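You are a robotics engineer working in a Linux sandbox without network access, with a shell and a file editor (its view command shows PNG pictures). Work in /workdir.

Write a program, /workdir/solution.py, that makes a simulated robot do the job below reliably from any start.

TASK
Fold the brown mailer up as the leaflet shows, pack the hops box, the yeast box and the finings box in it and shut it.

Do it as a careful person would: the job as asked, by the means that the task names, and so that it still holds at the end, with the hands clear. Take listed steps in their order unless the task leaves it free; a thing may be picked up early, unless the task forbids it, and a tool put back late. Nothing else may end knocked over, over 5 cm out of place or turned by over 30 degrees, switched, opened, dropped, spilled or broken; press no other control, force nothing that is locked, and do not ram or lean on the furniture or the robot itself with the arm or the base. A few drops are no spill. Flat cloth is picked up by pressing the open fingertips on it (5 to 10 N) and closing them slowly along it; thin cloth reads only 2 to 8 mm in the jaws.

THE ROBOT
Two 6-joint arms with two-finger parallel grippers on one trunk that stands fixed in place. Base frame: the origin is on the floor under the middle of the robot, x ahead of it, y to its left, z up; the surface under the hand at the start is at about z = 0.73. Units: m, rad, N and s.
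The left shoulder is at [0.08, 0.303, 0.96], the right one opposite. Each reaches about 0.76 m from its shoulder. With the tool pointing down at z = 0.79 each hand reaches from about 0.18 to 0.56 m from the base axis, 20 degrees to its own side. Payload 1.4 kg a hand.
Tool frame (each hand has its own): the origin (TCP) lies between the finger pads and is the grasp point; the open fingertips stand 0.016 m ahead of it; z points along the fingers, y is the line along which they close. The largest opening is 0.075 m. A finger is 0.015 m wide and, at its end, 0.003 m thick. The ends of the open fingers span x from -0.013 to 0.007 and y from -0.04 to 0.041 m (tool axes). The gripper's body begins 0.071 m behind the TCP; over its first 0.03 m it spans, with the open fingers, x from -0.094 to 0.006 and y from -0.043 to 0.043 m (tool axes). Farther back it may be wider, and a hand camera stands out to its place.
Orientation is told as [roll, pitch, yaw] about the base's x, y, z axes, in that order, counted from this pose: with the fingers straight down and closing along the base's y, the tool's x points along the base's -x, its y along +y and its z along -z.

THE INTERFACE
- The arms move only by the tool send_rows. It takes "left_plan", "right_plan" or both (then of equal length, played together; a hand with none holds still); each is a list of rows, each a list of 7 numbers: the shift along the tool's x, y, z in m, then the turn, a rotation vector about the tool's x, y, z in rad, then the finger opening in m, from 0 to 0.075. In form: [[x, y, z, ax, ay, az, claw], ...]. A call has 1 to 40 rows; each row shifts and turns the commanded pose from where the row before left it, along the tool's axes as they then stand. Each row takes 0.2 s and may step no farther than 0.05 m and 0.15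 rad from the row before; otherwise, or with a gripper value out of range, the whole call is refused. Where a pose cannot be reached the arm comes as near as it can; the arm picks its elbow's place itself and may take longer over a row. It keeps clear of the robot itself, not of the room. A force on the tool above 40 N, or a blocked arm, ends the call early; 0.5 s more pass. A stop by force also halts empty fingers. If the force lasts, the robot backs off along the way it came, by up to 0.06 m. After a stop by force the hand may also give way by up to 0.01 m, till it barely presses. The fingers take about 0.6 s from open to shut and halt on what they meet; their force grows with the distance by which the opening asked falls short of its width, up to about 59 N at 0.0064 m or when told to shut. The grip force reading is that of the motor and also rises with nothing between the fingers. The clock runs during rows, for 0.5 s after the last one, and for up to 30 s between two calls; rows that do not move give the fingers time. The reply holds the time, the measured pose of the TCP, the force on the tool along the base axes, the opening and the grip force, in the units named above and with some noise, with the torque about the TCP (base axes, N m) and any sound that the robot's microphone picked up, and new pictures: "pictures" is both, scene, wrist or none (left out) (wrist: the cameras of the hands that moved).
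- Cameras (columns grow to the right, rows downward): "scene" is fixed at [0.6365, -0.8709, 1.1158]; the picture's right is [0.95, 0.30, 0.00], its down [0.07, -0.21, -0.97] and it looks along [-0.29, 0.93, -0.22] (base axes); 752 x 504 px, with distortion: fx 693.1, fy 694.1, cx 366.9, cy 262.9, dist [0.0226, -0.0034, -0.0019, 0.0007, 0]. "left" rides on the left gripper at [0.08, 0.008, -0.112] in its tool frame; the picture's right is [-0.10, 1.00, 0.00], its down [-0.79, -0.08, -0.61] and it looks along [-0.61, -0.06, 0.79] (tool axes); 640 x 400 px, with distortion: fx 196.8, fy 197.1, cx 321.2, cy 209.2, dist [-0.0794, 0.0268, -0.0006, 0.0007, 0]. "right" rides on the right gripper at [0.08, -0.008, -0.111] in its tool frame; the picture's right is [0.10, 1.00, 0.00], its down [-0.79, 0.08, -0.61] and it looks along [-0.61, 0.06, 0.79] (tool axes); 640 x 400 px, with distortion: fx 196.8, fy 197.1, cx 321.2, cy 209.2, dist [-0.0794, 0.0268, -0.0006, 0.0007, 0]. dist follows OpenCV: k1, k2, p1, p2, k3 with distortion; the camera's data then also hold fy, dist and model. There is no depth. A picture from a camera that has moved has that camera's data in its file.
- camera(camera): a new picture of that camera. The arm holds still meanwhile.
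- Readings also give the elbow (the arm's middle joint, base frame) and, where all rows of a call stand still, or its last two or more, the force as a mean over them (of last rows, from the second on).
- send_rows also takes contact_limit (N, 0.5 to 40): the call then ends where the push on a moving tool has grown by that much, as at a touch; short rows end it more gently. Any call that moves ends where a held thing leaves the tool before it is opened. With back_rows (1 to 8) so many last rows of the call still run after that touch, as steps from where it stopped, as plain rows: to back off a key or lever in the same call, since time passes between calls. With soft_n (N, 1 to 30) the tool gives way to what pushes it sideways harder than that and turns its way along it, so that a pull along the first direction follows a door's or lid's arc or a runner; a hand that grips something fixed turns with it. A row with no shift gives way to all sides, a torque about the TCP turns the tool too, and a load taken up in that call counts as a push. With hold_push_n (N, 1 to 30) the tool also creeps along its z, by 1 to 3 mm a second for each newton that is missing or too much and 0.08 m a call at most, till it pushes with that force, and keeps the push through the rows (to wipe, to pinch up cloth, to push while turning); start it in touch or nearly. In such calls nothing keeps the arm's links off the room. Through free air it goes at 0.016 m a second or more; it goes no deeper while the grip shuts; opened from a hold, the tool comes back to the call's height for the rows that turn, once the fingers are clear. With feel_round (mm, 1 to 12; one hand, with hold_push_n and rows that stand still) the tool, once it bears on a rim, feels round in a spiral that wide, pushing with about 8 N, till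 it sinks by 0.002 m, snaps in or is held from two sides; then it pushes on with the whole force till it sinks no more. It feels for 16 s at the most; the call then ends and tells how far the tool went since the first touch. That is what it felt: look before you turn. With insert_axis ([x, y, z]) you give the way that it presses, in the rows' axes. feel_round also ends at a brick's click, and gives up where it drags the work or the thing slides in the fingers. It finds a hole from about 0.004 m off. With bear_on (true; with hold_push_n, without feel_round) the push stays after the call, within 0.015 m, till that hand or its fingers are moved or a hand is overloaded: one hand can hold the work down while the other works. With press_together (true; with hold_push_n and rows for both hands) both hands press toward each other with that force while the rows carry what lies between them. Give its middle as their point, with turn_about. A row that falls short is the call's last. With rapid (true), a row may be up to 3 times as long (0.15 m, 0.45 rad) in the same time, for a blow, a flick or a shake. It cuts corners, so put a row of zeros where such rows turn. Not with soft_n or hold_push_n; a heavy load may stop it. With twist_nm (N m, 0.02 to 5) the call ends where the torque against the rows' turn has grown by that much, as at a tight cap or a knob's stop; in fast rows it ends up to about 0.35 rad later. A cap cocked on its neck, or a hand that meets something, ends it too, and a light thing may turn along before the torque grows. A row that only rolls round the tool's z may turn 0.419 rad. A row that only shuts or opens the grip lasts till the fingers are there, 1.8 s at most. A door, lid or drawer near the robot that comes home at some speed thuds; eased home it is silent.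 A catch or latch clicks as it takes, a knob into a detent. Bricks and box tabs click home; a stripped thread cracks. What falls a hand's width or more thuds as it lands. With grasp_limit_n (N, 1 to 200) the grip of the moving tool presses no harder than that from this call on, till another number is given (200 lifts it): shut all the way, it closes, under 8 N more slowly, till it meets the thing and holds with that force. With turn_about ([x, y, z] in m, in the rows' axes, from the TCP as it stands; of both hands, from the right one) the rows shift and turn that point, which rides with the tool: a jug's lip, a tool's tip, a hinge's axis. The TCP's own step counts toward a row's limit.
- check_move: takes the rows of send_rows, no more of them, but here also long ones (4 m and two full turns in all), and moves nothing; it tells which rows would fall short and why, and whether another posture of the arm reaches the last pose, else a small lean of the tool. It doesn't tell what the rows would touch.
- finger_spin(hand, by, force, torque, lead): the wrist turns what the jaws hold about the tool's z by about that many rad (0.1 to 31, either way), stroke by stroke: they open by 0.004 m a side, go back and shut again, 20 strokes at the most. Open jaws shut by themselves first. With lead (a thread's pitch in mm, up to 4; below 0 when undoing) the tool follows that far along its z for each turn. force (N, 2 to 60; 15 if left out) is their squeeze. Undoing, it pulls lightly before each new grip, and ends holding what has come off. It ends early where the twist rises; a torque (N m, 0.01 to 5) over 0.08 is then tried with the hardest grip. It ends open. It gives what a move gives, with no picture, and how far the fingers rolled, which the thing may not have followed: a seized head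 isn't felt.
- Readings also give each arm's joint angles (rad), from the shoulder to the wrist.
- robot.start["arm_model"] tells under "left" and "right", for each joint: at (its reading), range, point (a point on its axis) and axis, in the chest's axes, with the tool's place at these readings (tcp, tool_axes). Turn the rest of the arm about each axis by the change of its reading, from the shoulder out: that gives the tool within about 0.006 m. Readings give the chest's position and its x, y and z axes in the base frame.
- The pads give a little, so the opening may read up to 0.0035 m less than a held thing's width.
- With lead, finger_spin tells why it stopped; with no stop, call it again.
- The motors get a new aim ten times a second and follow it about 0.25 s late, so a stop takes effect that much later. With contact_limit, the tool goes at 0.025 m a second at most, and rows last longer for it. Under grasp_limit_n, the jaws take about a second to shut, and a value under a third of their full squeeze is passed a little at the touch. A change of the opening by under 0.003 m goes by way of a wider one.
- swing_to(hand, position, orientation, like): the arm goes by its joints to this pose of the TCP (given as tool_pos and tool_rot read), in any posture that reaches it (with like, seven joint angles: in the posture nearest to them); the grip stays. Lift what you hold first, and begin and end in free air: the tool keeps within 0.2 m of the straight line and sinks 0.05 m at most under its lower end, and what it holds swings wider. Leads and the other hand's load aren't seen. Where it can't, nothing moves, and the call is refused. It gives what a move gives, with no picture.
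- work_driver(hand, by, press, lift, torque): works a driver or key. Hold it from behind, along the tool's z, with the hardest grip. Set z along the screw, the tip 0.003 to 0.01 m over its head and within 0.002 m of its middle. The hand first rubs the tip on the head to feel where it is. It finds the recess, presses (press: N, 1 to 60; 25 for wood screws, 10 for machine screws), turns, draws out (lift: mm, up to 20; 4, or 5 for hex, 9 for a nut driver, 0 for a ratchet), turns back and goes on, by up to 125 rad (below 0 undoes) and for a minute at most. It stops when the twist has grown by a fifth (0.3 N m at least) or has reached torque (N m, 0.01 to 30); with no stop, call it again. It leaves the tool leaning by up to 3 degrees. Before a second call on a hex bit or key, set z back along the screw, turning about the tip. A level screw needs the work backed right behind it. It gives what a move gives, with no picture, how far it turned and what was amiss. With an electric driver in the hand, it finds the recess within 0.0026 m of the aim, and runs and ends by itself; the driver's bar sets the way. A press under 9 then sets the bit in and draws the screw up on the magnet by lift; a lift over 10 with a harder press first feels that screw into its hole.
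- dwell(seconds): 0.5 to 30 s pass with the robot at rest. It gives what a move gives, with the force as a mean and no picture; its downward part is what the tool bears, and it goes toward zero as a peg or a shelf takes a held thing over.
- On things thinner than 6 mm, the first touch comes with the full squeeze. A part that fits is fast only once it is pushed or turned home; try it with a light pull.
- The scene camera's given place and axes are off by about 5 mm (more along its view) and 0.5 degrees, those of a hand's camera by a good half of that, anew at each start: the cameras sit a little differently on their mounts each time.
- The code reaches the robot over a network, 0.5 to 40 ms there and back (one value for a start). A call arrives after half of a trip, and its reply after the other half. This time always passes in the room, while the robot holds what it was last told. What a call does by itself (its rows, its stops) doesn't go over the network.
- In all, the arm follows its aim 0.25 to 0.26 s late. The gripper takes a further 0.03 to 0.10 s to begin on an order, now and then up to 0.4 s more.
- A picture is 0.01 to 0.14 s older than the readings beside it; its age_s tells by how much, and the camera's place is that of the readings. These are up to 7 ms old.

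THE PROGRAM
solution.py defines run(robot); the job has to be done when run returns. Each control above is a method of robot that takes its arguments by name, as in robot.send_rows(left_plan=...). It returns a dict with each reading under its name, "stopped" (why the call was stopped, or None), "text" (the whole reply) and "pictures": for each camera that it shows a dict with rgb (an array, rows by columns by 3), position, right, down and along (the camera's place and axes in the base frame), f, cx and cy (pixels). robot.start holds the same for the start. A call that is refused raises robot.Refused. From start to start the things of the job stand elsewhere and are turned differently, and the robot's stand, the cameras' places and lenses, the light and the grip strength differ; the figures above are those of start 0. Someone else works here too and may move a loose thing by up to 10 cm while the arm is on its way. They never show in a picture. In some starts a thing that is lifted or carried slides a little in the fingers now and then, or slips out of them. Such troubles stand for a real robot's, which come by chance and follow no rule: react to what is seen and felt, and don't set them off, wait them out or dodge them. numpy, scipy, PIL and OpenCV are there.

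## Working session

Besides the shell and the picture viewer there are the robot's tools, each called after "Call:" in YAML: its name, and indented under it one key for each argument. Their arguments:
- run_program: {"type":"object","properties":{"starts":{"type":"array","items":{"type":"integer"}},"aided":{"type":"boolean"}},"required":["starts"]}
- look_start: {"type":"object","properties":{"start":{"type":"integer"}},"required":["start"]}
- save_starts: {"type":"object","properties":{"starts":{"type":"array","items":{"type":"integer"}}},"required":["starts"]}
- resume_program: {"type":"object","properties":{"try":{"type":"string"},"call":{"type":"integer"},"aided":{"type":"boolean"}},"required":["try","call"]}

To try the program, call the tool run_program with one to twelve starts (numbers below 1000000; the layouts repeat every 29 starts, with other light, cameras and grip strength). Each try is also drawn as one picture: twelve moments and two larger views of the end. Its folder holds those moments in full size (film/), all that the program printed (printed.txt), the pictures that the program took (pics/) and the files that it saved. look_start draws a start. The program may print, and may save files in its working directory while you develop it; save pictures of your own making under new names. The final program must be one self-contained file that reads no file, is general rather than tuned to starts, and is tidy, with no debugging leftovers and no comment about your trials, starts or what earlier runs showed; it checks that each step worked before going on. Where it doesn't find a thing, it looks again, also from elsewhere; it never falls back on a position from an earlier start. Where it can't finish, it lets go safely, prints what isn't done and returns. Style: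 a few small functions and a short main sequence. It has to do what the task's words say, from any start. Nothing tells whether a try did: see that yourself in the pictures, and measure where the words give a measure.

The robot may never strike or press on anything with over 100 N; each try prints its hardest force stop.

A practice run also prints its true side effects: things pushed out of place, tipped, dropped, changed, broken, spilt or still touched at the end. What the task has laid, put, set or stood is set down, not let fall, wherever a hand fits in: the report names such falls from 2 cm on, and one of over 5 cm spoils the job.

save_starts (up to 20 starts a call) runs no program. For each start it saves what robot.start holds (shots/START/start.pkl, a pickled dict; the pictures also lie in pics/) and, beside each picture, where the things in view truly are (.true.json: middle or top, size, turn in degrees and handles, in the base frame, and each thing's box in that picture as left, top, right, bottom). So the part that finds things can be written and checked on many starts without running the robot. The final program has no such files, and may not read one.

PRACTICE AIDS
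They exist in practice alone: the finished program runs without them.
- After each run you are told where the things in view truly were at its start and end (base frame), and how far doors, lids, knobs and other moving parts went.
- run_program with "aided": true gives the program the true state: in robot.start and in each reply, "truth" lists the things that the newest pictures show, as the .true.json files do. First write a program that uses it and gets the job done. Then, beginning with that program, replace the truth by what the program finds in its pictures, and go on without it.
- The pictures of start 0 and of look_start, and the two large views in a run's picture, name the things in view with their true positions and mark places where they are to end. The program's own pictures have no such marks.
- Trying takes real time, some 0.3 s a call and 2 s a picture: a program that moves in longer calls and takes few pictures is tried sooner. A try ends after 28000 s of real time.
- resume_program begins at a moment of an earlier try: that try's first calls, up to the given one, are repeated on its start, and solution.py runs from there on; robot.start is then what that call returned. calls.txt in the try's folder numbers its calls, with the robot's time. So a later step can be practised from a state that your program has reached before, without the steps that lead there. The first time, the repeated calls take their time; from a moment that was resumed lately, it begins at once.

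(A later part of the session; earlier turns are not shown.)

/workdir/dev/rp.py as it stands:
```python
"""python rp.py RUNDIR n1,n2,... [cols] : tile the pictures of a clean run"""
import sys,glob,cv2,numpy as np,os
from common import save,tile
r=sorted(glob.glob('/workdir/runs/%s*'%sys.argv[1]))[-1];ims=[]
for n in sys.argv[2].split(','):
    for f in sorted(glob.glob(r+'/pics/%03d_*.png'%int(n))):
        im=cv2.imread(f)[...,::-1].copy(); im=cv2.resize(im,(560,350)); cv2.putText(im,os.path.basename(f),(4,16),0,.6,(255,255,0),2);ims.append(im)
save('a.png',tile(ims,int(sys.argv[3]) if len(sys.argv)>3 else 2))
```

View /workdir/v/a.png

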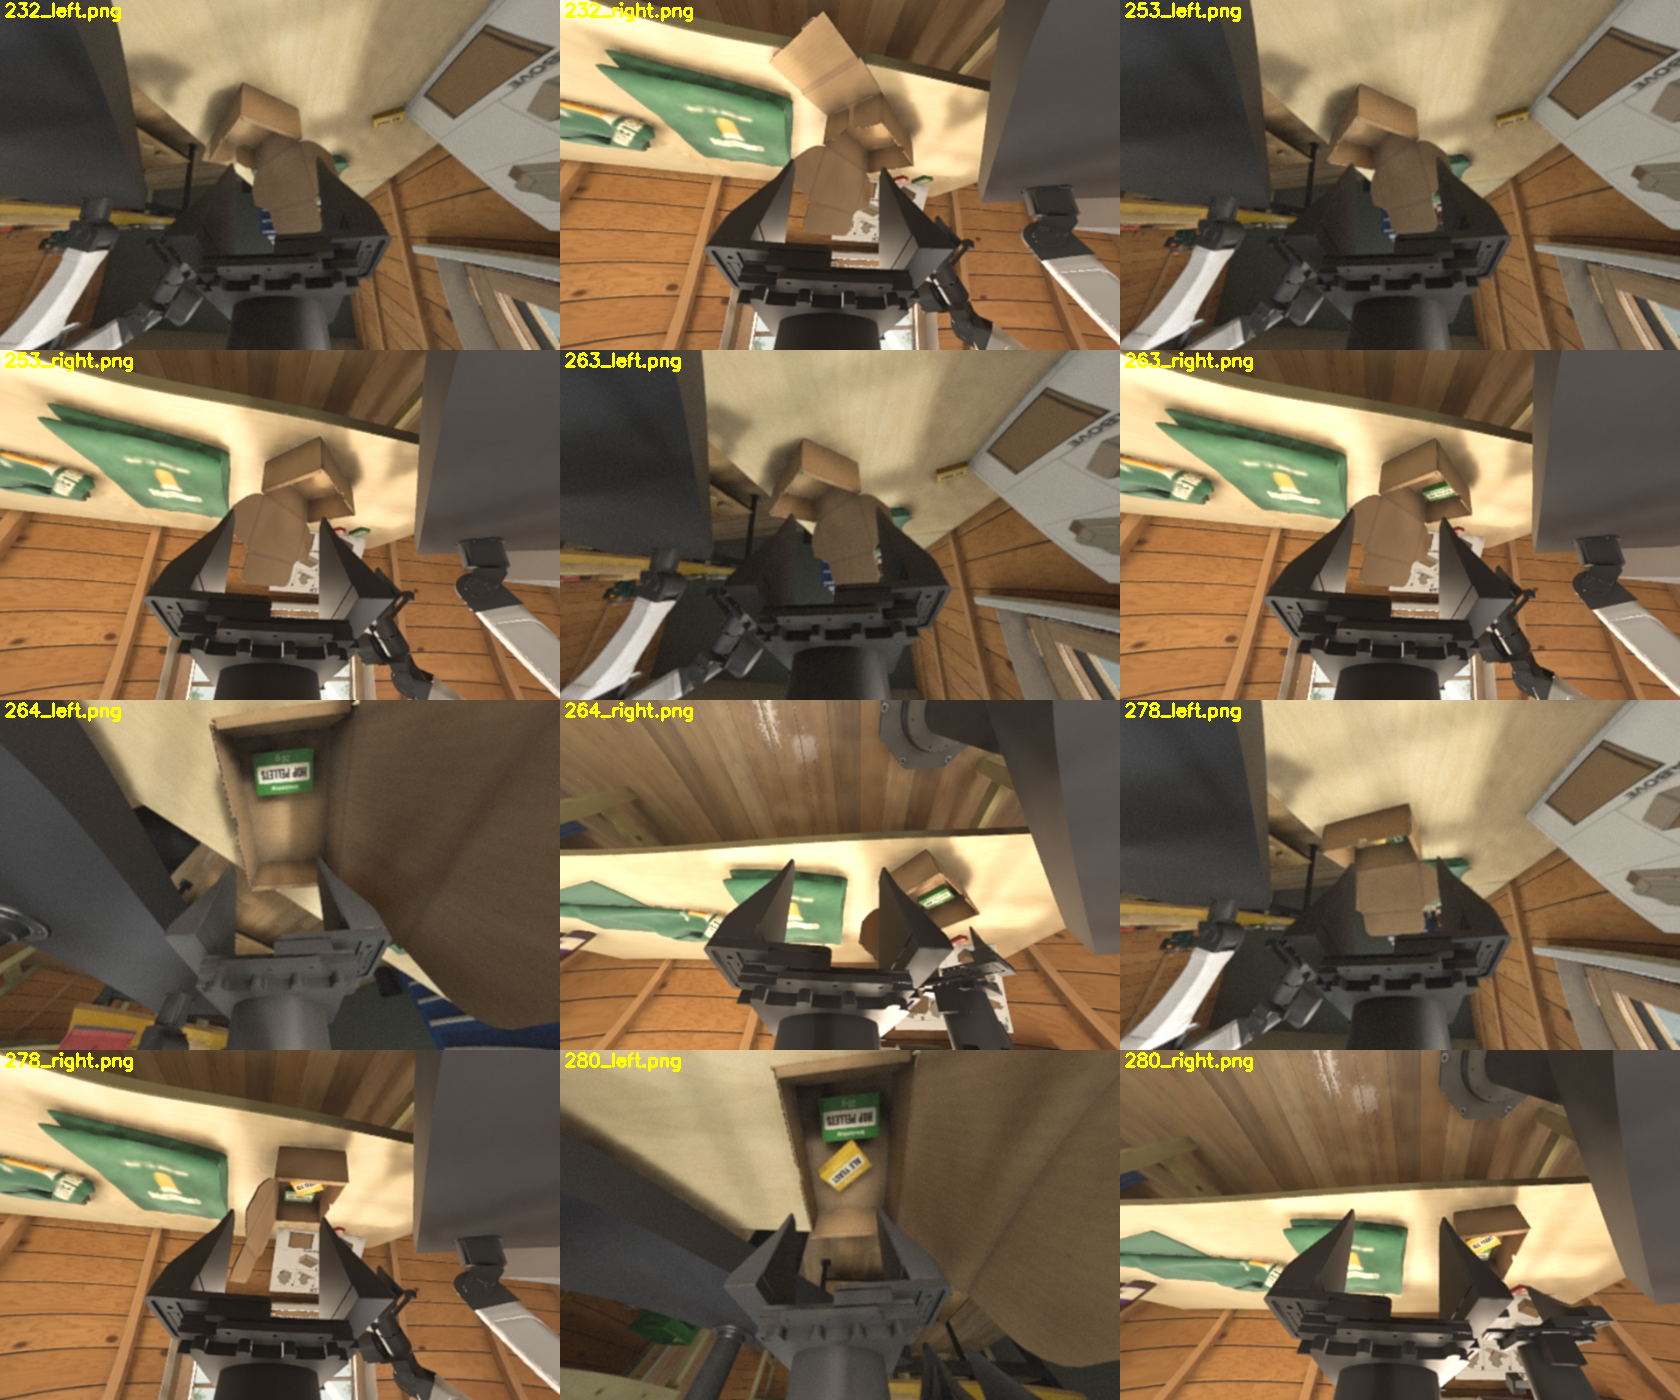

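```bash
cd /workdir && cat src/a_core.py
```

```text
"""Fold the brown mailer, pack the three boxes in it and shut it.

Lengths are in mm and angles in degrees, except for joints (rad). The mailer's own axes are
u (toward the lid), v (to the left) and z (up from the table), from the middle of its base.
A side is +1 for left and -1 for right; most moves are written for the left and mirrored.
"""
import re
from contextlib import suppress
from functools import cached_property, lru_cache
from itertools import product

import cv2
import numpy as np
from scipy.ndimage import map_coordinates
from scipy.spatial.distance import cdist
from scipy.spatial.transform import Rotation

LEFT, RIGHT = SIDES = (1, -1)
SIDE_NAME = {LEFT: "left", RIGHT: "right"}
TABLE_HEIGHT = 730.0


class Trouble(Exception):
    """A step that could not be brought to its end."""


class Interrupted(Trouble):
    """A move that was stopped, or a grip that caught nothing; the step may be tried again."""


# ---------------------------------------------------------------- geometry

def frame(origin=(0, 0, 0), axes=np.eye(3)):
    matrix = np.eye(4)
    matrix[:3, :3], matrix[:3, 3] = axes, origin
    return matrix


def turned(vector):
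    return cv2.Rodrigues(np.asarray(vector, float))[0]


def nudge(six):
    """The frame of a shift (first three numbers) and a rotation vector (last three)."""
    return frame(six[:3], turned(six[3:]))


def on_table(x, y, yaw):
    return frame((x, y, 0), turned((0, 0, np.radians(yaw))))


def carry(matrix, points):
    return np.asarray(points, float) @ matrix[:3, :3].T + matrix[:3, 3]


def difference(start, end):
    """Shift and rotation vector that lead from one frame to another, in the axes of the first."""
    step = np.linalg.inv(start) @ end
    return np.r_[step[:3, 3], Rotation.from_matrix(step[:3, :3]).as_rotvec()]


def cos(degrees):
    return np.cos(np.radians(degrees))


def sin(degrees):
    return np.sin(np.radians(degrees))


def blend(key, table):
    """The values of a table, interpolated between its keys."""
    return [np.interp(key, list(table), column) for column in zip(*table.values())]


def sample(image, spots):
    """The values of an image at these spots (column, row)."""
    if image.ndim == 3:
        return np.stack([sample(layer, spots) for layer in np.moveaxis(image, 2, 0)], -1)
    return map_coordinates(image, [spots[..., 1], spots[..., 0]], order=1, mode="nearest")


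def in_mm(position):
    """A position as the robot tells it, in mm and counted from the table top."""
    return np.asarray(position, float) * 1000 - (0, 0, TABLE_HEIGHT)


# ---------------------------------------------------------------- arms

FINGERS_DOWN = np.diag([-1.0, 1.0, -1.0])
TIP_TO_TCP = frame((0, 0, -16))
WRIST_TO_TIP = np.array([44, 0, 182.5])
CAMERA_END = (100, 0, -135)
HAND_PARTS = (((10, 37, 0), (-70, 35, -87), (12, 50, -45), (8, 60, -87)),
              ((8, 0, -85), (8, 60, -85), (-10, 60, -140), (-10, 0, -140)))
CHEST_CORNER = (195, 392, 150)
JOINT_LOW = np.array([-2.583, -1.536, 0.78, -1.536, 0.035, -2.059])
JOINT_HIGH = np.array([3.019, 2.059, 3.054, 1.536, 3.107, 2.059])
STIFFNESS = np.array([300, 300, 300, 20, 20, 10]) * 1000
FRICTION_LAG = np.array([0.5, 3, 1.5, 8, 7.5, 11]) / 1000
# Errors of an arm: joint offsets, place of its foot, place of its camera, sag and backlash.
TRIM_USUAL = np.r_[np.zeros(18), 4, 2, 8, 4, 2, 2, -1.3, -1, 0, -2.2, -2.1, -3.5] / 1000
TRIM_SPREAD = np.r_[0.02, 0.015, 0.015, [0.04] * 3, 12, 8, 6, 0.006, 0.006, 1e-4, [3] * 3, [0.006] * 3,
                    [0.008] * 4, [0.002] * 2, [0.001] * 6]


def hand_axes(yaw, lean, pitch):
    """Yaw turns the jaws, lean tilts the pads, and pitch swings the fingers in the pads' plane."""
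    return Rotation.from_euler("ZXY", (yaw, lean, pitch), degrees=True).as_matrix() @ FINGERS_DOWN


def hand_frame(stop):
    """The fingertips' frame at a stop: x, y, z, yaw, lean, pitch, opening and the push (N) along x, y, z."""
    return frame(stop[:3], hand_axes(*stop[3:6]))


def opened(stop, opening):
    return np.r_[stop[:6], opening, stop[7:]]


def at_height(stop, z):
    """The same stop at another height, in free air."""
    return np.r_[stop[:2], z, stop[3:7], 0, 0, 0]


class Arm:
    """Kinematics of one arm, with the errors of its readings."""

    def __init__(self, side, reply):
        self.side, self.name = side, SIDE_NAME[side]
        self.foot = frame((60, 300 * side, 960 - TABLE_HEIGHT))
        self.trim = TRIM_USUAL.copy()
        self.drive = np.zeros(6)
        self.table_tint, self.way_back = None, []
        self.read(reply)
        self.restart(self.opening)

    def forward(self, q):
        """The fingertips' frame at these joint angles, seen from the arm's foot."""
        links = (((0, 0, 0), (0, 0, -self.side * q[0])), ((20, 0, 0), (0, q[1], 0)),
                 ((0, 0, 264), (0, q[2], 0)), ((-60, 0, 245), (0, q[3], 0)),
                 ((0, 0, 74), (self.side * (np.pi / 2 - q[4]), 0, 0)), ((0, 0, 0), (0, 0, -self.side * q[5])))
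        place, axes = np.zeros(3), np.eye(3)
        for offset, rotation in links:
            place, axes = place + axes @ offset, axes @ turned(rotation)
        return frame(place + axes @ WRIST_TO_TIP, axes)

    def inverse(self, tip):
        """The joint angles for a fingertip frame that is given from the arm's foot."""
        wrist, fingers, up = carry(tip, -WRIST_TO_TIP), tip[:3, 2], np.array([0, 0, 1.0])
        heading = np.arctan2(wrist[1], wrist[0])
        out = np.array([np.cos(heading), np.sin(heading), 0])
        sideways = np.arcsin(np.clip(fingers @ np.cross(up, out), -1, 1))
        dip = np.arctan2(fingers @ out, fingers[2]) % (2 * np.pi)
        reach, height = wrist @ out - 20 - 74 * np.sin(dip), wrist[2] - 74 * np.cos(dip)
        upper, fore, kink = 264, np.hypot(60, 245), np.arctan2(60, 245)
        bend = np.arccos(np.clip((reach ** 2 + height ** 2 - upper ** 2 - fore ** 2) / (2 * upper * fore), -1, 0.95))
        shoulder = np.arctan2(reach, height) - np.arctan2(fore * np.sin(bend), upper + fore * np.cos(bend))
        unrolled = out * np.cos(dip) - up * np.sin(dip)
        roll = np.arctan2(np.cross(unrolled, tip[:3, 0]) @ fingers, unrolled @ tip[:3, 0])
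        return np.array([-self.side * heading, shoulder, bend + kink, dip - shoulder - bend - kink,
                         np.pi / 2 + self.side * sideways, -self.side * roll])

    @staticmethod
    def joint_errors(q, drive, trim):
        dip = q[1] + q[2] + q[3]
        load = np.array([np.sin(q[1]), np.sin(q[1] + q[2]), np.sin(dip), -np.cos(q[4]) * np.cos(dip)])
        sag = trim[18:22] * load + np.r_[0, 0, trim[22:24]] * np.tanh(25 * load)
        return trim[:6] + np.r_[0, sag, 0] + trim[24:] * drive

    def true_tip(self, q, drive, trim):
        return self.foot @ nudge(trim[6:12]) @ self.forward(q + self.joint_errors(q, drive, trim))

    def joints_for(self, stop):
        """The joint readings at which the fingertips truly are at a stop."""
        q = self.inverse(np.linalg.inv(self.foot @ nudge(self.trim[6:12])) @ hand_frame(stop))
        return q - self.joint_errors(q, self.drive, self.trim)

    def give(self, q, push):
        """How far the soft joints give when the fingertips push with this force."""
        if not push.any():
            return 0
        levers = np.array([self.forward(q + step)[:3, 3] for step in np.eye(6) / 1000]) - self.forward(q)[:3, 3]
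        return levers * 1000 @ push / STIFFNESS

    def room(self, stop):
        """How far (rad) the joints stay from their limits at a stop, and the camera (dm) from the robot's chest."""
        q = self.joints_for(stop)
        camera = carry(hand_frame(stop), CAMERA_END)
        return min(*(q - JOINT_LOW), *(JOINT_HIGH - q), (np.abs(camera) - CHEST_CORNER).max() / 100)

    def read(self, reply):
        axes = Rotation.from_euler("xyz", reply[self.name + "_tool_rot"]).as_matrix() @ FINGERS_DOWN
        self.told = frame(in_mm(reply[self.name + "_tool_pos"]), axes) @ np.linalg.inv(TIP_TO_TCP)
        self.q = self.inverse(np.linalg.inv(self.foot) @ self.told)
        self.opening = reply[self.name + "_gripper_width"] * 1000
        self.force = reply[self.name + "_ft_force"]

    @property
    def tip(self):
        return self.true_tip(self.q, self.drive, self.trim)

    def standing(self, opening):
        """The stop at which the hand now is."""
        angles = Rotation.from_matrix(self.tip[:3, :3] @ FINGERS_DOWN).as_euler("ZXY", degrees=True)
        return np.r_[self.tip[:3, 3], angles, opening, 0, 0, 0]

    def restart(self, opening):
        """Count the next rows from where the arm stands."""
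        self.stop, self.aim, self.sent = self.standing(opening), self.q, self.told @ TIP_TO_TCP
        self.adrift, self.behind = True, False

    def step(self, stop):
        """The row that leads on toward a stop, aimed ahead by what the push and the joints' friction take."""
        turn = self.joints_for(stop) - self.aim
        haste = max(1, np.abs(turn).max() / 0.16)
        q, self.drive = self.aim + turn / haste, np.clip(self.drive + turn / 0.004, -1, 1)
        target = self.foot @ self.forward(q + FRICTION_LAG * self.drive + self.give(q, stop[7:])) @ TIP_TO_TCP
        step = difference(self.sent, target)
        rows = max(1, np.linalg.norm(step[:3]) / 49, np.linalg.norm(step[3:]) / 0.148)
        self.stop, self.aim, self.sent, self.behind = stop, q, self.sent @ nudge(step / rows), haste * rows > 1
        return np.r_[step[:3] / rows / 1000, step[3:] / rows, np.clip(stop[6], 0, 75) / 1000].tolist()


class Picture:
    """A picture, with the camera's place as well as it is known."""

    def __init__(self, data, arm=None):
        self.rgb, self.arm = np.asarray(data["rgb"]), arm
        self.lens = np.array([[data["f"], 0, data["cx"]], [0, data.get("fy", data["f"]), data["cy"]], [0, 0, 1.0]])
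        self.distortion = np.array(data.get("dist", np.zeros(5)), float)
        self.mount = frame(in_mm(data["position"]), np.array([data["right"], data["down"], data["along"]]).T)
        if arm:
            self.mount = np.linalg.inv(arm.told) @ self.mount
            self.q, self.drive, self.opening = arm.q, arm.drive, arm.opening

    @property
    @lru_cache(maxsize=2)
    def logs(self):
        return np.log(cv2.GaussianBlur(self.rgb.astype(np.float32), (0, 0), 0.7) + 6)

    @property
    @lru_cache(maxsize=6)
    def edges(self):
        return Edges(self)

    @cached_property
    def hand_mask(self):
        """The pixels that the camera's own open hand covers."""
        mask = np.zeros(self.rgb.shape[:2], np.uint8)
        for part, side in product(HAND_PARTS, SIDES):
            corners = self.project(self.mount, np.multiply(part, (1, side, 1)))
            cv2.fillConvexPoly(mask, cv2.convexHull(np.int32(corners)), 1)
        return mask

    def camera(self, trim=None):
        if not self.arm:
            return self.mount
        trim = self.arm.trim if trim is None else trim
        return self.arm.true_tip(self.q, self.drive, trim) @ self.mount @ nudge(trim[12:18])

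    def project(self, camera, points):
        seen = (points - camera[:3, 3]) @ camera[:3, :3]
        depth = np.maximum(seen[..., 2], 1.0)
        x, y = seen[..., 0] / depth, seen[..., 1] / depth
        k1, k2, p1, p2, k3 = self.distortion
        r = np.minimum(x * x + y * y, 6.0)
        gain = 1 + r * (k1 + r * (k2 + r * k3))
        x, y = x * gain + 2 * p1 * x * y + p2 * (r + 2 * x * x), y * gain + p1 * (r + 2 * y * y) + 2 * p2 * x * y
        return np.stack([x, y], -1) * np.diag(self.lens)[:2] + self.lens[:2, 2]

    def shows(self, pixels, border=4):
        return ((pixels > border) & (pixels < np.array(self.rgb.shape[1::-1]) - 1 - border)).all(-1)


class Rig:
    """Both arms and the cameras. The lane is the y along which the mailer is worked on."""

    def __init__(self, robot):
        self.robot, self.reply = robot, robot.start
        self.arms = {side: Arm(side, robot.start) for side in SIDES}
        self.lane, self.clicks = 0, 0

    def take(self, reply):
        self.reply = reply
        self.clicks += reply["text"].count("click")
        for arm in self.arms.values():
            arm.read(reply)

    def pictures(self):
        arms = {arm.name: arm for arm in self.arms.values()}
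        return [Picture(data, arms.get(name)) for name, data in self.reply["pictures"].items()]

    def path(self, ways, speed):
        """The hands' stops for each row of a move."""
        starts = [self.arms[side].stop for side in ways]
        for ends in zip(*ways.values()):
            legs = np.abs(np.subtract(ends, starts))
            rows = np.maximum(np.linalg.norm(legs[:, :3], axis=1) / (0.2 * speed), legs[:, 3:6].sum(1) / 7)
            for share in np.linspace(0, 1, int(max(rows + legs[:, 7:] @ (0.3, 0.3, 0.1))) + 2)[1:]:
                yield [opened(a + (b - a) * share, b[6]) for a, b in zip(starts, ends)]
            starts = ends

    def move(self, ways, speed=200, pictures="none", **options):
        """Lead each hand through its stops (ways: side -> stops), in step.

        A move is taken up again where it ends because card gave way between the jaws or a hand fell a little short."""
        arms, path = [self.arms[side] for side in ways], list(self.path(ways, speed))
        while path:
            plans, done = {arm.name + "_plan": [] for arm in arms}, [0]
            while done[-1] < len(path) and len(done) <= 40:
                for arm, stop in zip(arms, path[done[-1]]):
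                    plans[arm.name + "_plan"].append(arm.step(stop))
                done.append(done[-1] + (not any(arm.behind for arm in arms)))
            self.take(self.robot.send_rows(pictures=pictures if done[-1] == len(path) else "none", **plans, **options))
            slipped, short = (words in self.reply["text"] for words in ("left the tool", "out of reach"))
            cut = re.search(r"row (\d+).*(left the tool|short by)", self.reply["text"])
            passed = max(done[int(cut[1]) if cut else -1], short)
            for arm in self.arms.values() if self.reply["stopped"] else arms * short:
                arm.restart(arm.stop[6])
            if self.reply["stopped"] and not slipped:
                raise Interrupted("an arm was stopped")
            lack = max(np.linalg.norm(arm.tip[:3, 3] - stop[:3]) for arm, stop in zip(arms, path[passed - 1]))
            if short and lack > 30 and pictures != "wrist":
                raise Interrupted("a hand cannot get there")
            path = path[passed:]

    def swing(self, side, stop):
        """Go to a stop in free air by the joints; this also fixes the pose that rows count from."""
        arm = self.arms[side]
        arm.adrift, arm.behind = False, True
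        while arm.behind:
            arm.step(opened(stop, arm.stop[6]))
        position = (arm.sent[:3, 3] + (0, 0, TABLE_HEIGHT)) / 1000
        angles = Rotation.from_matrix(arm.sent[:3, :3] @ FINGERS_DOWN).as_euler("xyz")
        self.take(self.robot.swing_to(hand=arm.name, position=position.tolist(), orientation=angles.tolist()))

    def wait(self, seconds):
        self.take(self.robot.dwell(seconds=seconds))
```

```bash
cd /workdir && cat mk; cat src/z_dev.py | head -150; ./mk x21; cd dev; python rp.py 099_start58000 254,267,269,291 2
```

```text
#!/bin/bash
cat /workdir/src/[a-z]_*.py /workdir/dev/$1.py > /workdir/solution.py; python -m py_compile /workdir/solution.py

# ---- dev
LOCAL=False
import os,pickle,time,traceback,sys,linecache,itertools
np.set_printoptions(precision=1,suppress=True,linewidth=220)
START=int(os.getcwd().split('start')[-1].split('/')[0]) if 'start' in os.getcwd() else -1
RUN=os.path.basename(os.getcwd())
TN={'front wall':'front','back wall':'back','lid':'lid','tuck flap':'tuck'}
for _s in SIDES:
    for _a,_b in (('front ear','front ear'),('back ear','back ear'),('outer wall','outer'),('wall top','top'),('inner wall','inner'),('lid wing','wing')): TN[SIDE_NAME[_s]+' '+_a]=(_b,_s)
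def short(k): return k[:2].upper() if isinstance(k,str) else SIDE_NAME[k[1]][0]+''.join(w[0] for w in k[0].split())
class D:
    log=[];folds=dict.fromkeys(PANELS,0.0);place=np.zeros(3);tilt=0;z=0;n=0;things={};seen=set();G=np.eye(4);m=None;rig=None;probe='scene';boxes={}
def gauged(t,off=0):
    F=D.G@on_table(t['centre'][0]*1000,t['centre'][1]*1000,t['yaw']+off);return np.r_[F[:2,3],np.degrees(np.arctan2(F[1,0],F[0,0]))]
def note(*a):
    a=[x.round().astype(int) if isinstance(x,np.ndarray) else x for x in a]
    print(D.n,*a,**({} if LOCAL else dict(file=open('notes.txt','a'))))
_take=Rig.take
def take(self,reply):
    _take(self,reply);D.n+=1;D.rig=self;D.seen=set()
    if 'truth' in reply and (reply['pictures'] or LOCAL):
        for t in reply['truth']:
            n=t['name'].replace('brown mailer ','');D.things[n]=t;D.seen.add(TN.get(n,n))
            if n in TN: D.folds[TN[n]]=t['now']
            if n=='brown mailer': D.place=gauged(t,90);D.tilt=t['tilt'];D.z=t['centre'][2]*1000-731
    extra=[l for l in reply['text'].split('\n') if l and not l.startswith(('t:','left_','right_','chest','left joints','right joints','stops so far'))]
    if extra: note('  #',' / '.join(extra).replace('approached as far as the arm can: ','')[:200])
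    D.log.append(dict(n=D.n,t=reply['t'],folds=dict(D.folds),place=D.place,tilt=D.tilt,z=D.z,seen=D.seen,pictures=self.pictures(),tips={s:a.tip for s,a in self.arms.items()},stops={s:a.stop for s,a in self.arms.items()},opening={s:a.opening for s,a in self.arms.items()},force={s:reply[a.name+'_ft_force'] for s,a in self.arms.items()},things=dict(D.things)))
Rig.take=take
_move=Rig.move
def move(self,ways,**kw):
    f=sys._getframe(1);line=linecache.getline(f.f_code.co_filename,next(itertools.islice(f.f_code.co_positions(),f.f_lasti//2,None))[1]);tag=line.partition('#D ')[2].strip()
    if tag and D.probe and 'pictures' not in kw: kw['pictures']=D.probe
    _move(self,ways,**kw)
    if tag: show(self,D.m,tag,*[s for s in SIDES if s in ways or self.arms[s].stop[7:].any()])
Rig.move=move
def show(rig,m,tag,*sides):
    M=np.linalg.inv(on_table(*m.place));out=[]
    for s in sides:
        a=rig.arms[s];out.append('%s e%s w%.0f F%.0f g%.0f'%(a.name[0],(M[:3,:3]@(a.tip[:3,3]-a.stop[:3])).round(0).astype(int),a.opening,np.linalg.norm(rig.reply[a.name+'_ft_force']),rig.reply[a.name+'_finger_force']))
    if 'brown mailer' in D.seen: out+=['m',np.r_[carry(M,[*D.place[:2],0])[:2],D.place[2]-m.place[2]]]+(['tilt',D.tilt] if D.tilt else [])
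    note(' ',tag,*out,' '.join('%s=%.0f'%(short(k),v) for k,v in D.folds.items() if k in D.seen and abs(v)>2.5 and not (k[0] in ('front ear','back ear','outer','top','inner') and abs(v-90)<5)))
def report(m,share,ranges):
    D.m=m;D.log[-1]['m']=(m.place,dict(m.folds))
    note('look t%d %.2f'%(D.rig.reply['t'],share),m.place,*(['err',m.place-D.place] if 'brown mailer' in D.seen else []),' '.join('%s %.0f%s'%(short(k),m.folds[k],'(%+.0f)'%(m.folds[k]-D.folds[k]) if k in D.seen and abs(m.folds[k]-D.folds[k])>2.5 else '') for k in ranges))
    if not LOCAL: pickle.dump(({s:a.__dict__ for s,a in D.rig.arms.items()},D.rig.lane,D.G,D.folds,m.__dict__,D.things),open('state_%d.pkl'%D.n,'wb'))
def report_box(name,seen,ref):
    t=D.things.get(name+' box');e=None
    if seen is not None and name+' box' in D.seen: e=seen-gauged(t);e[2]=(e[2]+90)%180-90
    note(name,seen,'err',e,ref[:7])
def restore(robot,run,n):
    import glob
    rig=Rig(robot);m=D.m=Mailer((0,0,0));A,rig.lane,D.G,D.folds,m.__dict__,D.things=pickle.load(open(glob.glob('/workdir/runs/%03d_start%d/state_%d.pkl'%(run,START,n))[0],'rb'))
    for s in SIDES: rig.arms[s].__dict__.update(A[s])
    D.n=n-1;rig.take(robot.start);return rig,m
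_survey=survey
def survey(rig,m):
    P,w=_survey(rig,m);D.m=m
    if 'brown mailer' in D.things: D.G=np.eye(4);D.G=on_table(*m.place)@np.linalg.inv(on_table(*gauged(D.things['brown mailer'],90)));D.place=m.place.copy()
    if D.n<30: pickle.dump(({s:a.trim for s,a in rig.arms.items()},m.place,[freeze(p) for p in P]),open('/workdir/cache/cal2_%d.pkl'%START,'wb'))
    for e in D.log: e['pictures']=[]
    return P,w
def freeze(p): return dict(rgb=p.rgb,lens=p.lens,distortion=p.distortion,mount=p.camera(),name=p.arm.name if p.arm else 'scene')
job=run
def run(robot):
    try: trial(robot)
    except Exception: traceback.print_exc(limit=-2)
    pickle.dump([{**e,'pictures':[freeze(p) for p in e['pictures']]} for e in D.log],open('log.pkl','wb'))
def restore_cal(robot):
    rig=Rig(robot);tr,pl,P=pickle.load(open('/workdir/cache/cal2_%d.pkl'%START,'rb'));m=D.m=Mailer(pl)
    class Frozen(Picture):
        def camera(s): return s.mount
    Q=[]
    for d in P:
        p=Frozen.__new__(Frozen);p.__dict__.update(d,arm=rig.arms[1 if d['name']=='left' else -1]);Q.append(p)
    for s in SIDES: rig.arms[s].trim=tr[s];rig.arms[s].restart(75)
    return rig,m,Q,map_table(rig,m,Q)
```

View /workdir/v/a.png

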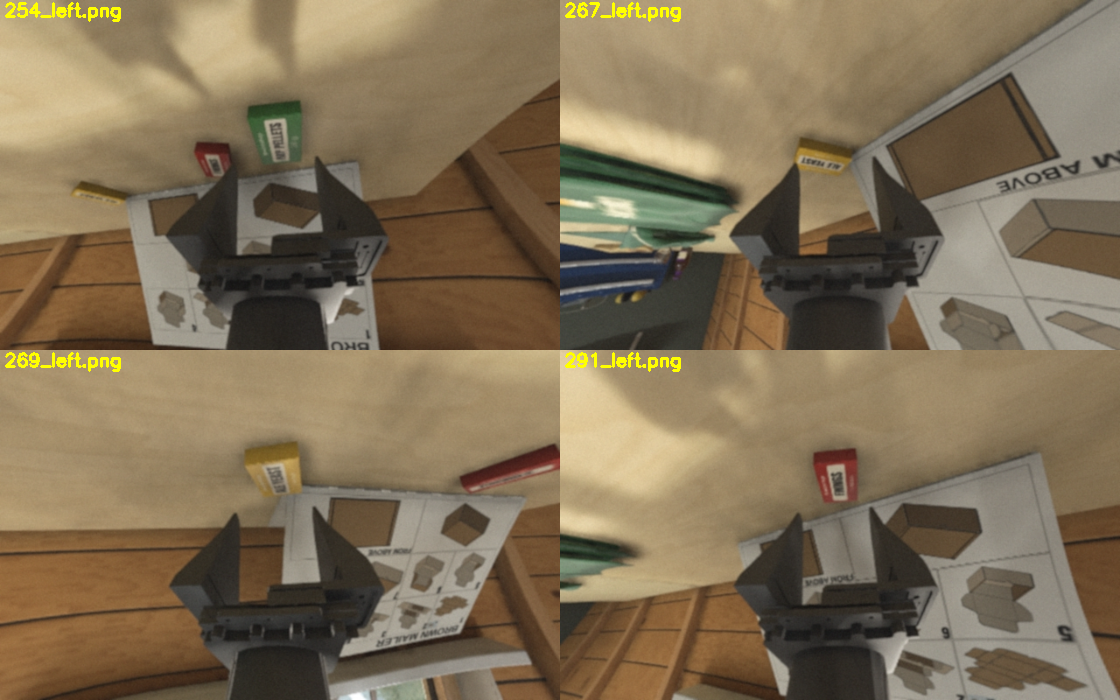

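Call:
run_program:
  starts: [58000]
  aided: true

```text
start 58000: the program ran to its end; ended at 787 s after 238 calls; force stops 0; side effects: none; picture: runs/100_start58000/film.png
truly, at the start (base frame, m): brown mailer middle [0.25, 0.151, 0.731], turned -47.0 degrees; hops box middle [0.127, 0.484, 0.738], turned -101.0 degrees; brown mailer inside top [0.253, 0.154, 0.733], turned -47.0 degrees; yeast box middle [0.581, 0.18, 0.738], turned -151.0 degrees; finings box middle [0.608, 0.26, 0.738], turned 143.0 degrees; brown mailer right front ear middle [0.265, -0.003, 0.731], turned to -0.0 degrees (shut 90.0, open 0.0); brown mailer left lid wing middle [0.312, 0.364, 0.731], turned to 0.0 degrees (shut 90.0, open 0.0); brown mailer left back ear middle [0.235, 0.305, 0.731], turned to 0.0 degrees (shut 90.0, open 0.0); brown mailer right outer wall middle [0.341, 0.054, 0.731], turned to 0.0 degrees (shut 90.0, open 0.0); brown mailer right wall top middle [0.367, 0.027, 0.731], turned to 0.0 degrees (shut 90.0, open 0.0); brown mailer front wall middle [0.181, 0.085, 0.731], turned to 0.0 degrees (shut 90.0, open 0.0); brown mailer lid middle [0.389, 0.281, 0.731], turned to -0.0 degrees (shut 90.0, open 0.0); brown mailer right inner wall middle [0.393, -0.001, 0.731], turned to 0.0 degrees (shut 90.0, open 0.0); brown mailer back wall middle [0.32, 0.217, 0.731], turned to -0.0 degrees (shut 90.0, open 0.0); brown mailer left outer wall middle [0.159, 0.248, 0.731], turned to 0.0 degrees (shut 90.0, open 0.0); brown mailer left wall top middle [0.133, 0.276, 0.731], turned to 0.0 degrees (shut 90.0, open 0.0)
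truly, at the end (base frame, m): brown mailer middle [0.386, 0.022, 0.731], turned -84.0 degrees; brown mailer left wall top middle [0.376, 0.117, 0.801], turned to 80.1 degrees (shut 90.0, open 0.0); brown mailer right wall top middle [0.396, -0.072, 0.801], turned to 79.9 degrees (shut 90.0, open 0.0); brown mailer left outer wall middle [0.375, 0.12, 0.766], turned to 89.7 degrees (shut 90.0, open 0.0); brown mailer left inner wall middle [0.376, 0.113, 0.768], turned to 99.2 degrees (shut 90.0, open 0.0); brown mailer right outer wall middle [0.396, -0.076, 0.766], turned to 89.7 degrees (shut 90.0, open 0.0); brown mailer right inner wall middle [0.395, -0.069, 0.768], turned to 99.4 degrees (shut 90.0, open 0.0); brown mailer lid middle [0.386, 0.022, 0.798], turned to 91.1 degrees (shut 90.0, open 0.0); brown mailer front wall middle [0.323, 0.016, 0.766], turned to 87.8 degrees (shut 90.0, open 0.0); brown mailer tuck flap middle [0.327, 0.016, 0.765], turned to 88.5 degrees (shut 90.0, open 0.0); brown mailer back wall middle [0.446, 0.029, 0.766], turned to 91.1 degrees (shut 90.0, open 0.0); leaflet middle [0.552, 0.532, 0.863], turned -47.0 degrees; folded green t-shirt middle [0.687, -0.099, 0.759], turned -45.0 degrees; folded green t-shirt middle [0.681, -0.102, 0.739], turned -48.0 degrees
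truly, parts that move: brown mailer right front ear turns from 90 (shut) to 0 (open) degrees: -0 at the start, -28 to 161.7 on the way, 89.5 at the end; brown mailer left lid wing turns from 90 (shut) to 0 (open) degrees: 0 at the start, -15.1 to 94.2 on the way, 89.2 at the end; brown mailer left back ear turns from 90 (shut) to 0 (open) degrees: 0 at the start, -10 to 162.6 on the way, 89.5 at the end; brown mailer right outer wall turns from 90 (shut) to 0 (open) degrees: 0 at the start, -1.1 to 90.3 on the way, 89.7 at the end; brown mailer right wall top turns from 90 (shut) to 0 (open) degrees: 0 at the start, -0.8 to 98.6 on the way, 79.9 at the end; brown mailer front wall turns from 90 (shut) to 0 (open) degrees: 0 at the start, 0 to 148.4 on the way, 87.8 at the end; brown mailer lid turns from 90 (shut) to 0 (open) degrees: -0 at the start, -35.7 to 91.1 on the way, 91.1 at the end; brown mailer right inner wall turns from 90 (shut) to 0 (open) degrees: 0 at the start, -0.6 to 110.1 on the way, 99.4 at the end
The mailer is folded, packed and shut.
```

```bash
cd /workdir && grep -n -E "lane|park|hops|yeast|finings|interrupted|look" runs/100_start58000/notes.txt | cut -c1-190 | tail -42; cat src/c_things.py
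```

```text
2:21 lane [310 100  14] 80
3:21 park hops [129 485  80] [335 500  36] 0.0
4:22 hops [128 486  79] err [-2  0  0] [129 485   5  80   0  10  72]
9:29 park yeast [588 180  28] [420 450  23] 7.0
10:30 yeast [586 184  29] err [2 1 0] [588 180   5  28   0 -25  68]
12:38 look t120 0.57 [254 151  43] err [ 1 -3  0] 
14:43 look t136 0.75 [328  92  10] err [ 1 -2  0] 
16:48 look t149 0.73 [309 101  14] err [ 0 -2  0] 
18:63 look t205 0.76 [308 104  14] err [-1  0  0] 
20:69 look t223 0.72 [308 104  14] err [ 0 -1  0] lw 15
24:83 look t271 0.66 [312 105  13] err [ 0 -1  0] BA 78 LI -14
26:88 look t287 0.63 [401  80  -1] err [ 0 -2  0] BA 78 LI -14
30:96 look t319 0.67 [348  80   1] err [ 0 -2  1] BA 59 LI -14 FR 54
32:100 look t330 0.65 [369  95  -1] err [ 1 -2  0] BA 92 LI -18(-7) FR 53
38:110 look t362 0.63 [370  99  -1] err [ 0 -4  1] BA 75 LI -10 FR 87 lfe -11 rfe -13
41:122 look t417 0.67 [370 101  -1] err [ 0 -2  1] BA 70 LI -12 FR 82 rbe 89 rfe 94
44:135 look t474 0.66 [370 102  -1] BA 69 LI -11 FR 80 lbe 92 lfe 90
46:139 look t486 0.69 [374  87  -1] err [-1  0  0] BA 92 LI -15(-5) FR 80
47:145 look t502 0.66 [374  88   0] err [1 0 0] BA 91 LI -15(-4) FR 80 lo 28
49:147 look t506 0.70 [374  88   0] err [1 0 0] BA 89 LI -13 FR 80
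51:149 look t508 0.69 [373  89   0] err [0 1 1] BA 87 LI -11 FR 80
59:161 look t545 0.65 [368  91   0] err [1 0 0] BA 84 LI -9 FR 86 lo 93(+3) lt 100(+20) li 85(-15)
61:165 look t559 0.66 [363  83   1] err [1 2 1] BA 85 LI -4(+3) FR 90
62:171 look t576 0.70 [362  78   1] err [1 3 1] BA 85 LI -5(+3) FR 90 ro 31
70:182 look t605 0.69 [359  77   0] BA 85 LI -8 FR 85 ro 89 rt 140 ri 38
71:183 hops [340 504  36] err [-1  1 -1] [335 500   5  36   0 -25  72]
74:192 look t635 0.69 [359  78   1] err [ 1 -1  0] BA 84 LI -7(+5) FR 85(-3)
75:193 hops [356 128   0] err [0 1 1] [359  78   1]
76:195 yeast [416 451  25] err [-2  1  3] [420 450   5  23   0 -25  68]
79:204 look t666 0.72 [358  78   1] err [ 0 -1  0] BA 84 LI -8(+4) FR 85(-3)
80:205 yeast [359  72  -1] err [0 0 0] [358  78   1]
81:207 finings [622 266 140] err [0 1 0] [613 261   5 -38   0 -25  62]
84:216 look t699 0.69 [357  75   2] err [-1 -2 -1] BA 84 LI -7(+6) FR 88
85:217 finings [353  19   2] err [1 0 0] [357  75   2]
97:238 look t786 0.74 [390  25   6] err [ 0 -1  0] BA 91 LI 111(+20) FR 88 TU 76(-13) lw 97 rw 92


# ---------------------------------------------------------------- seeing the table and the boxes

GRID = np.stack(np.meshgrid(np.arange(0, 900, 5.0), np.arange(-600, 650, 5.0), 0, indexing="ij"), -1)[:, :, 0]
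CORNERS = np.array([(x, y, z) for z in (0, 1) for x, y in ((-0.5, -0.5), (0.5, -0.5), (0.5, 0.5), (-0.5, 0.5))])
BOX_SIZE = {"hops": (74, 48, 17), "yeast": (64, 44, 16), "finings": (56, 38, 16)}


def grown(cells, mm):
    return cv2.distanceTransform(np.uint8(~cells), cv2.DIST_L2, 5) * 5 <= mm


def cells_under(points):
    """The cells of the grid within the hull of some points."""
    hull = cv2.convexHull(np.int32(np.round((np.asarray(points)[:, 1::-1] - GRID[0, 0, 1::-1]) / 5)))
    return cv2.fillConvexPoly(np.zeros(GRID.shape[:2], np.uint8), hull, 1) > 0


def cells_under_blank(place):
    return np.any([cells_under(carry(on_table(*place), points)) for points, _ in RIMS.values()], axis=0)


def tints(picture):
    """How much redder than green, and how much greener than blue, each pixel is."""
    return picture.logs[..., :2] - picture.logs[..., 1:]


def map_table(rig, mailer, pictures):
    """The cells where bare table shows. Each arm learns the table's tint in its camera."""
    blank = cells_under_blank(mailer.place)
    around = grown(blank, 35) & ~grown(blank, 10)
    bare, seen, table_tints = 0.0, 0.5, {arm: [] for arm in rig.arms.values()}
    for picture in pictures:
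        camera = picture.camera()
        pixels = picture.project(camera, GRID)
        tint, shade = sample(cv2.blur(tints(picture), (3, 3)), pixels), sample(picture.logs[..., 1], pixels)
        shown = picture.shows(pixels) & (np.linalg.norm(GRID - camera[:3, 3], axis=2) < 3 * camera[2, 3])
        warm = tint.sum(2) > 0.18
        table = around & shown & warm
        if table.sum() > 100:
            usual = np.median(tint[table], axis=0)
            table_tints[picture.arm].append(usual)
            off, light = tint - usual, shade - np.median(shade[table])
            glaring = (light > 0.1) & (off < (0.045, 0.09)).all(2) & (tint.sum(2) > 0.3 * usual.sum())
            bare += shown & (light > -0.65) & ((np.abs(off) < (0.045, 0.09)).all(2) | glaring)
            seen += shown & ((light > -0.65) | warm)
    for arm, found in table_tints.items():
        arm.table_tint = np.median(found, axis=0)
    return cv2.medianBlur(np.uint8(bare / seen > 0.45), 5) > 0


def fit_box(picture, name, patch, floor):
    """The place at which a box covers a patch of pixels best, and by about how many mm that is in doubt."""
    camera = picture.camera()
    ways = np.array([cos(np.arange(0, 360, 15)), sin(np.arange(0, 360, 15))])

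    def misses(values):
        corners = carry(on_table(*values[:3]), CORNERS * BOX_SIZE[name]) + (0, 0, floor)
        return (picture.project(camera, corners) @ ways).max(0) + values[3] - (patch @ ways).max(0)

    def doubt(values):
        shown, maybe_hidden = np.split(np.sort(misses(values)), [16])
        return scale * np.sqrt(np.mean(shown ** 2) + 0.04 * np.mean(maybe_hidden ** 2) + 0.25)

    ray = camera[:3, :3] @ np.r_[cv2.undistortPoints(patch.mean(0), picture.lens, picture.distortion).ravel(), 1]
    distance = (camera[2, 3] - floor - 10) / max(-ray[2], 1e-3)
    scale = distance * np.linalg.norm(ray) / picture.lens[0, 0]
    guesses = [np.r_[(camera[:3, 3] + ray * distance)[:2], yaw, 0] for yaw in (0, 45, 90, 135)]
    fits = [robust_fit(misses, guess, guess, np.array([30, 30, 30, 0.15]), 0.5, 4, rounds=5)[0] for guess in guesses]
    return min(fits, key=doubt)[:3], min(map(doubt, fits))


def patches(mask):
    """The patches of a mask: each by itself, and also joined with those close by."""
    _, labels, stats, _ = cv2.connectedComponentsWithStats(cv2.morphologyEx(np.uint8(mask), cv2.MORPH_CLOSE, None))
    kept = (labels > 0) & (stats[labels, 4] > 40) & (stats[labels, 4] < 20000)
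    groups = cv2.connectedComponents(cv2.dilate(np.uint8(kept), np.ones((21, 21))))[1] * kept
    single = [labels == label for label in np.unique(labels[kept])]
    joined = [groups == group for group in np.unique(groups[kept]) if np.ptp(labels[groups == group])]
    return [patch for patch in single + joined if patch.sum() > 90]


def spot_box(pictures, name, floor=0):
    """The place (x, y, yaw) of a box, from the picture that shows it best; None if none shows it well."""
    fits = [(None, 2.4)]
    for picture in pictures:
        red, yellow = np.moveaxis(tints(picture) - picture.arm.table_tint, 2, 0)
        colours = {"hops": (red < -0.2) & (yellow > -0.12), "finings": red - np.maximum(yellow, 0) > 0.24,
                   "yeast": yellow - 1.2 * np.abs(red) > 0.14}
        for patch in patches(colours[name]):
            pixels, around = np.argwhere(patch)[:, ::-1], cv2.dilate(np.uint8(patch), np.ones((13, 13))) > patch
            if picture.shows(pixels, 1).all() and colours["hops"][around].mean() < 0.4:
                fits.append(fit_box(picture, name, pixels, floor))
    D.fits = fits  #D
    return min(fits, key=lambda fit: fit[1])[0]
```

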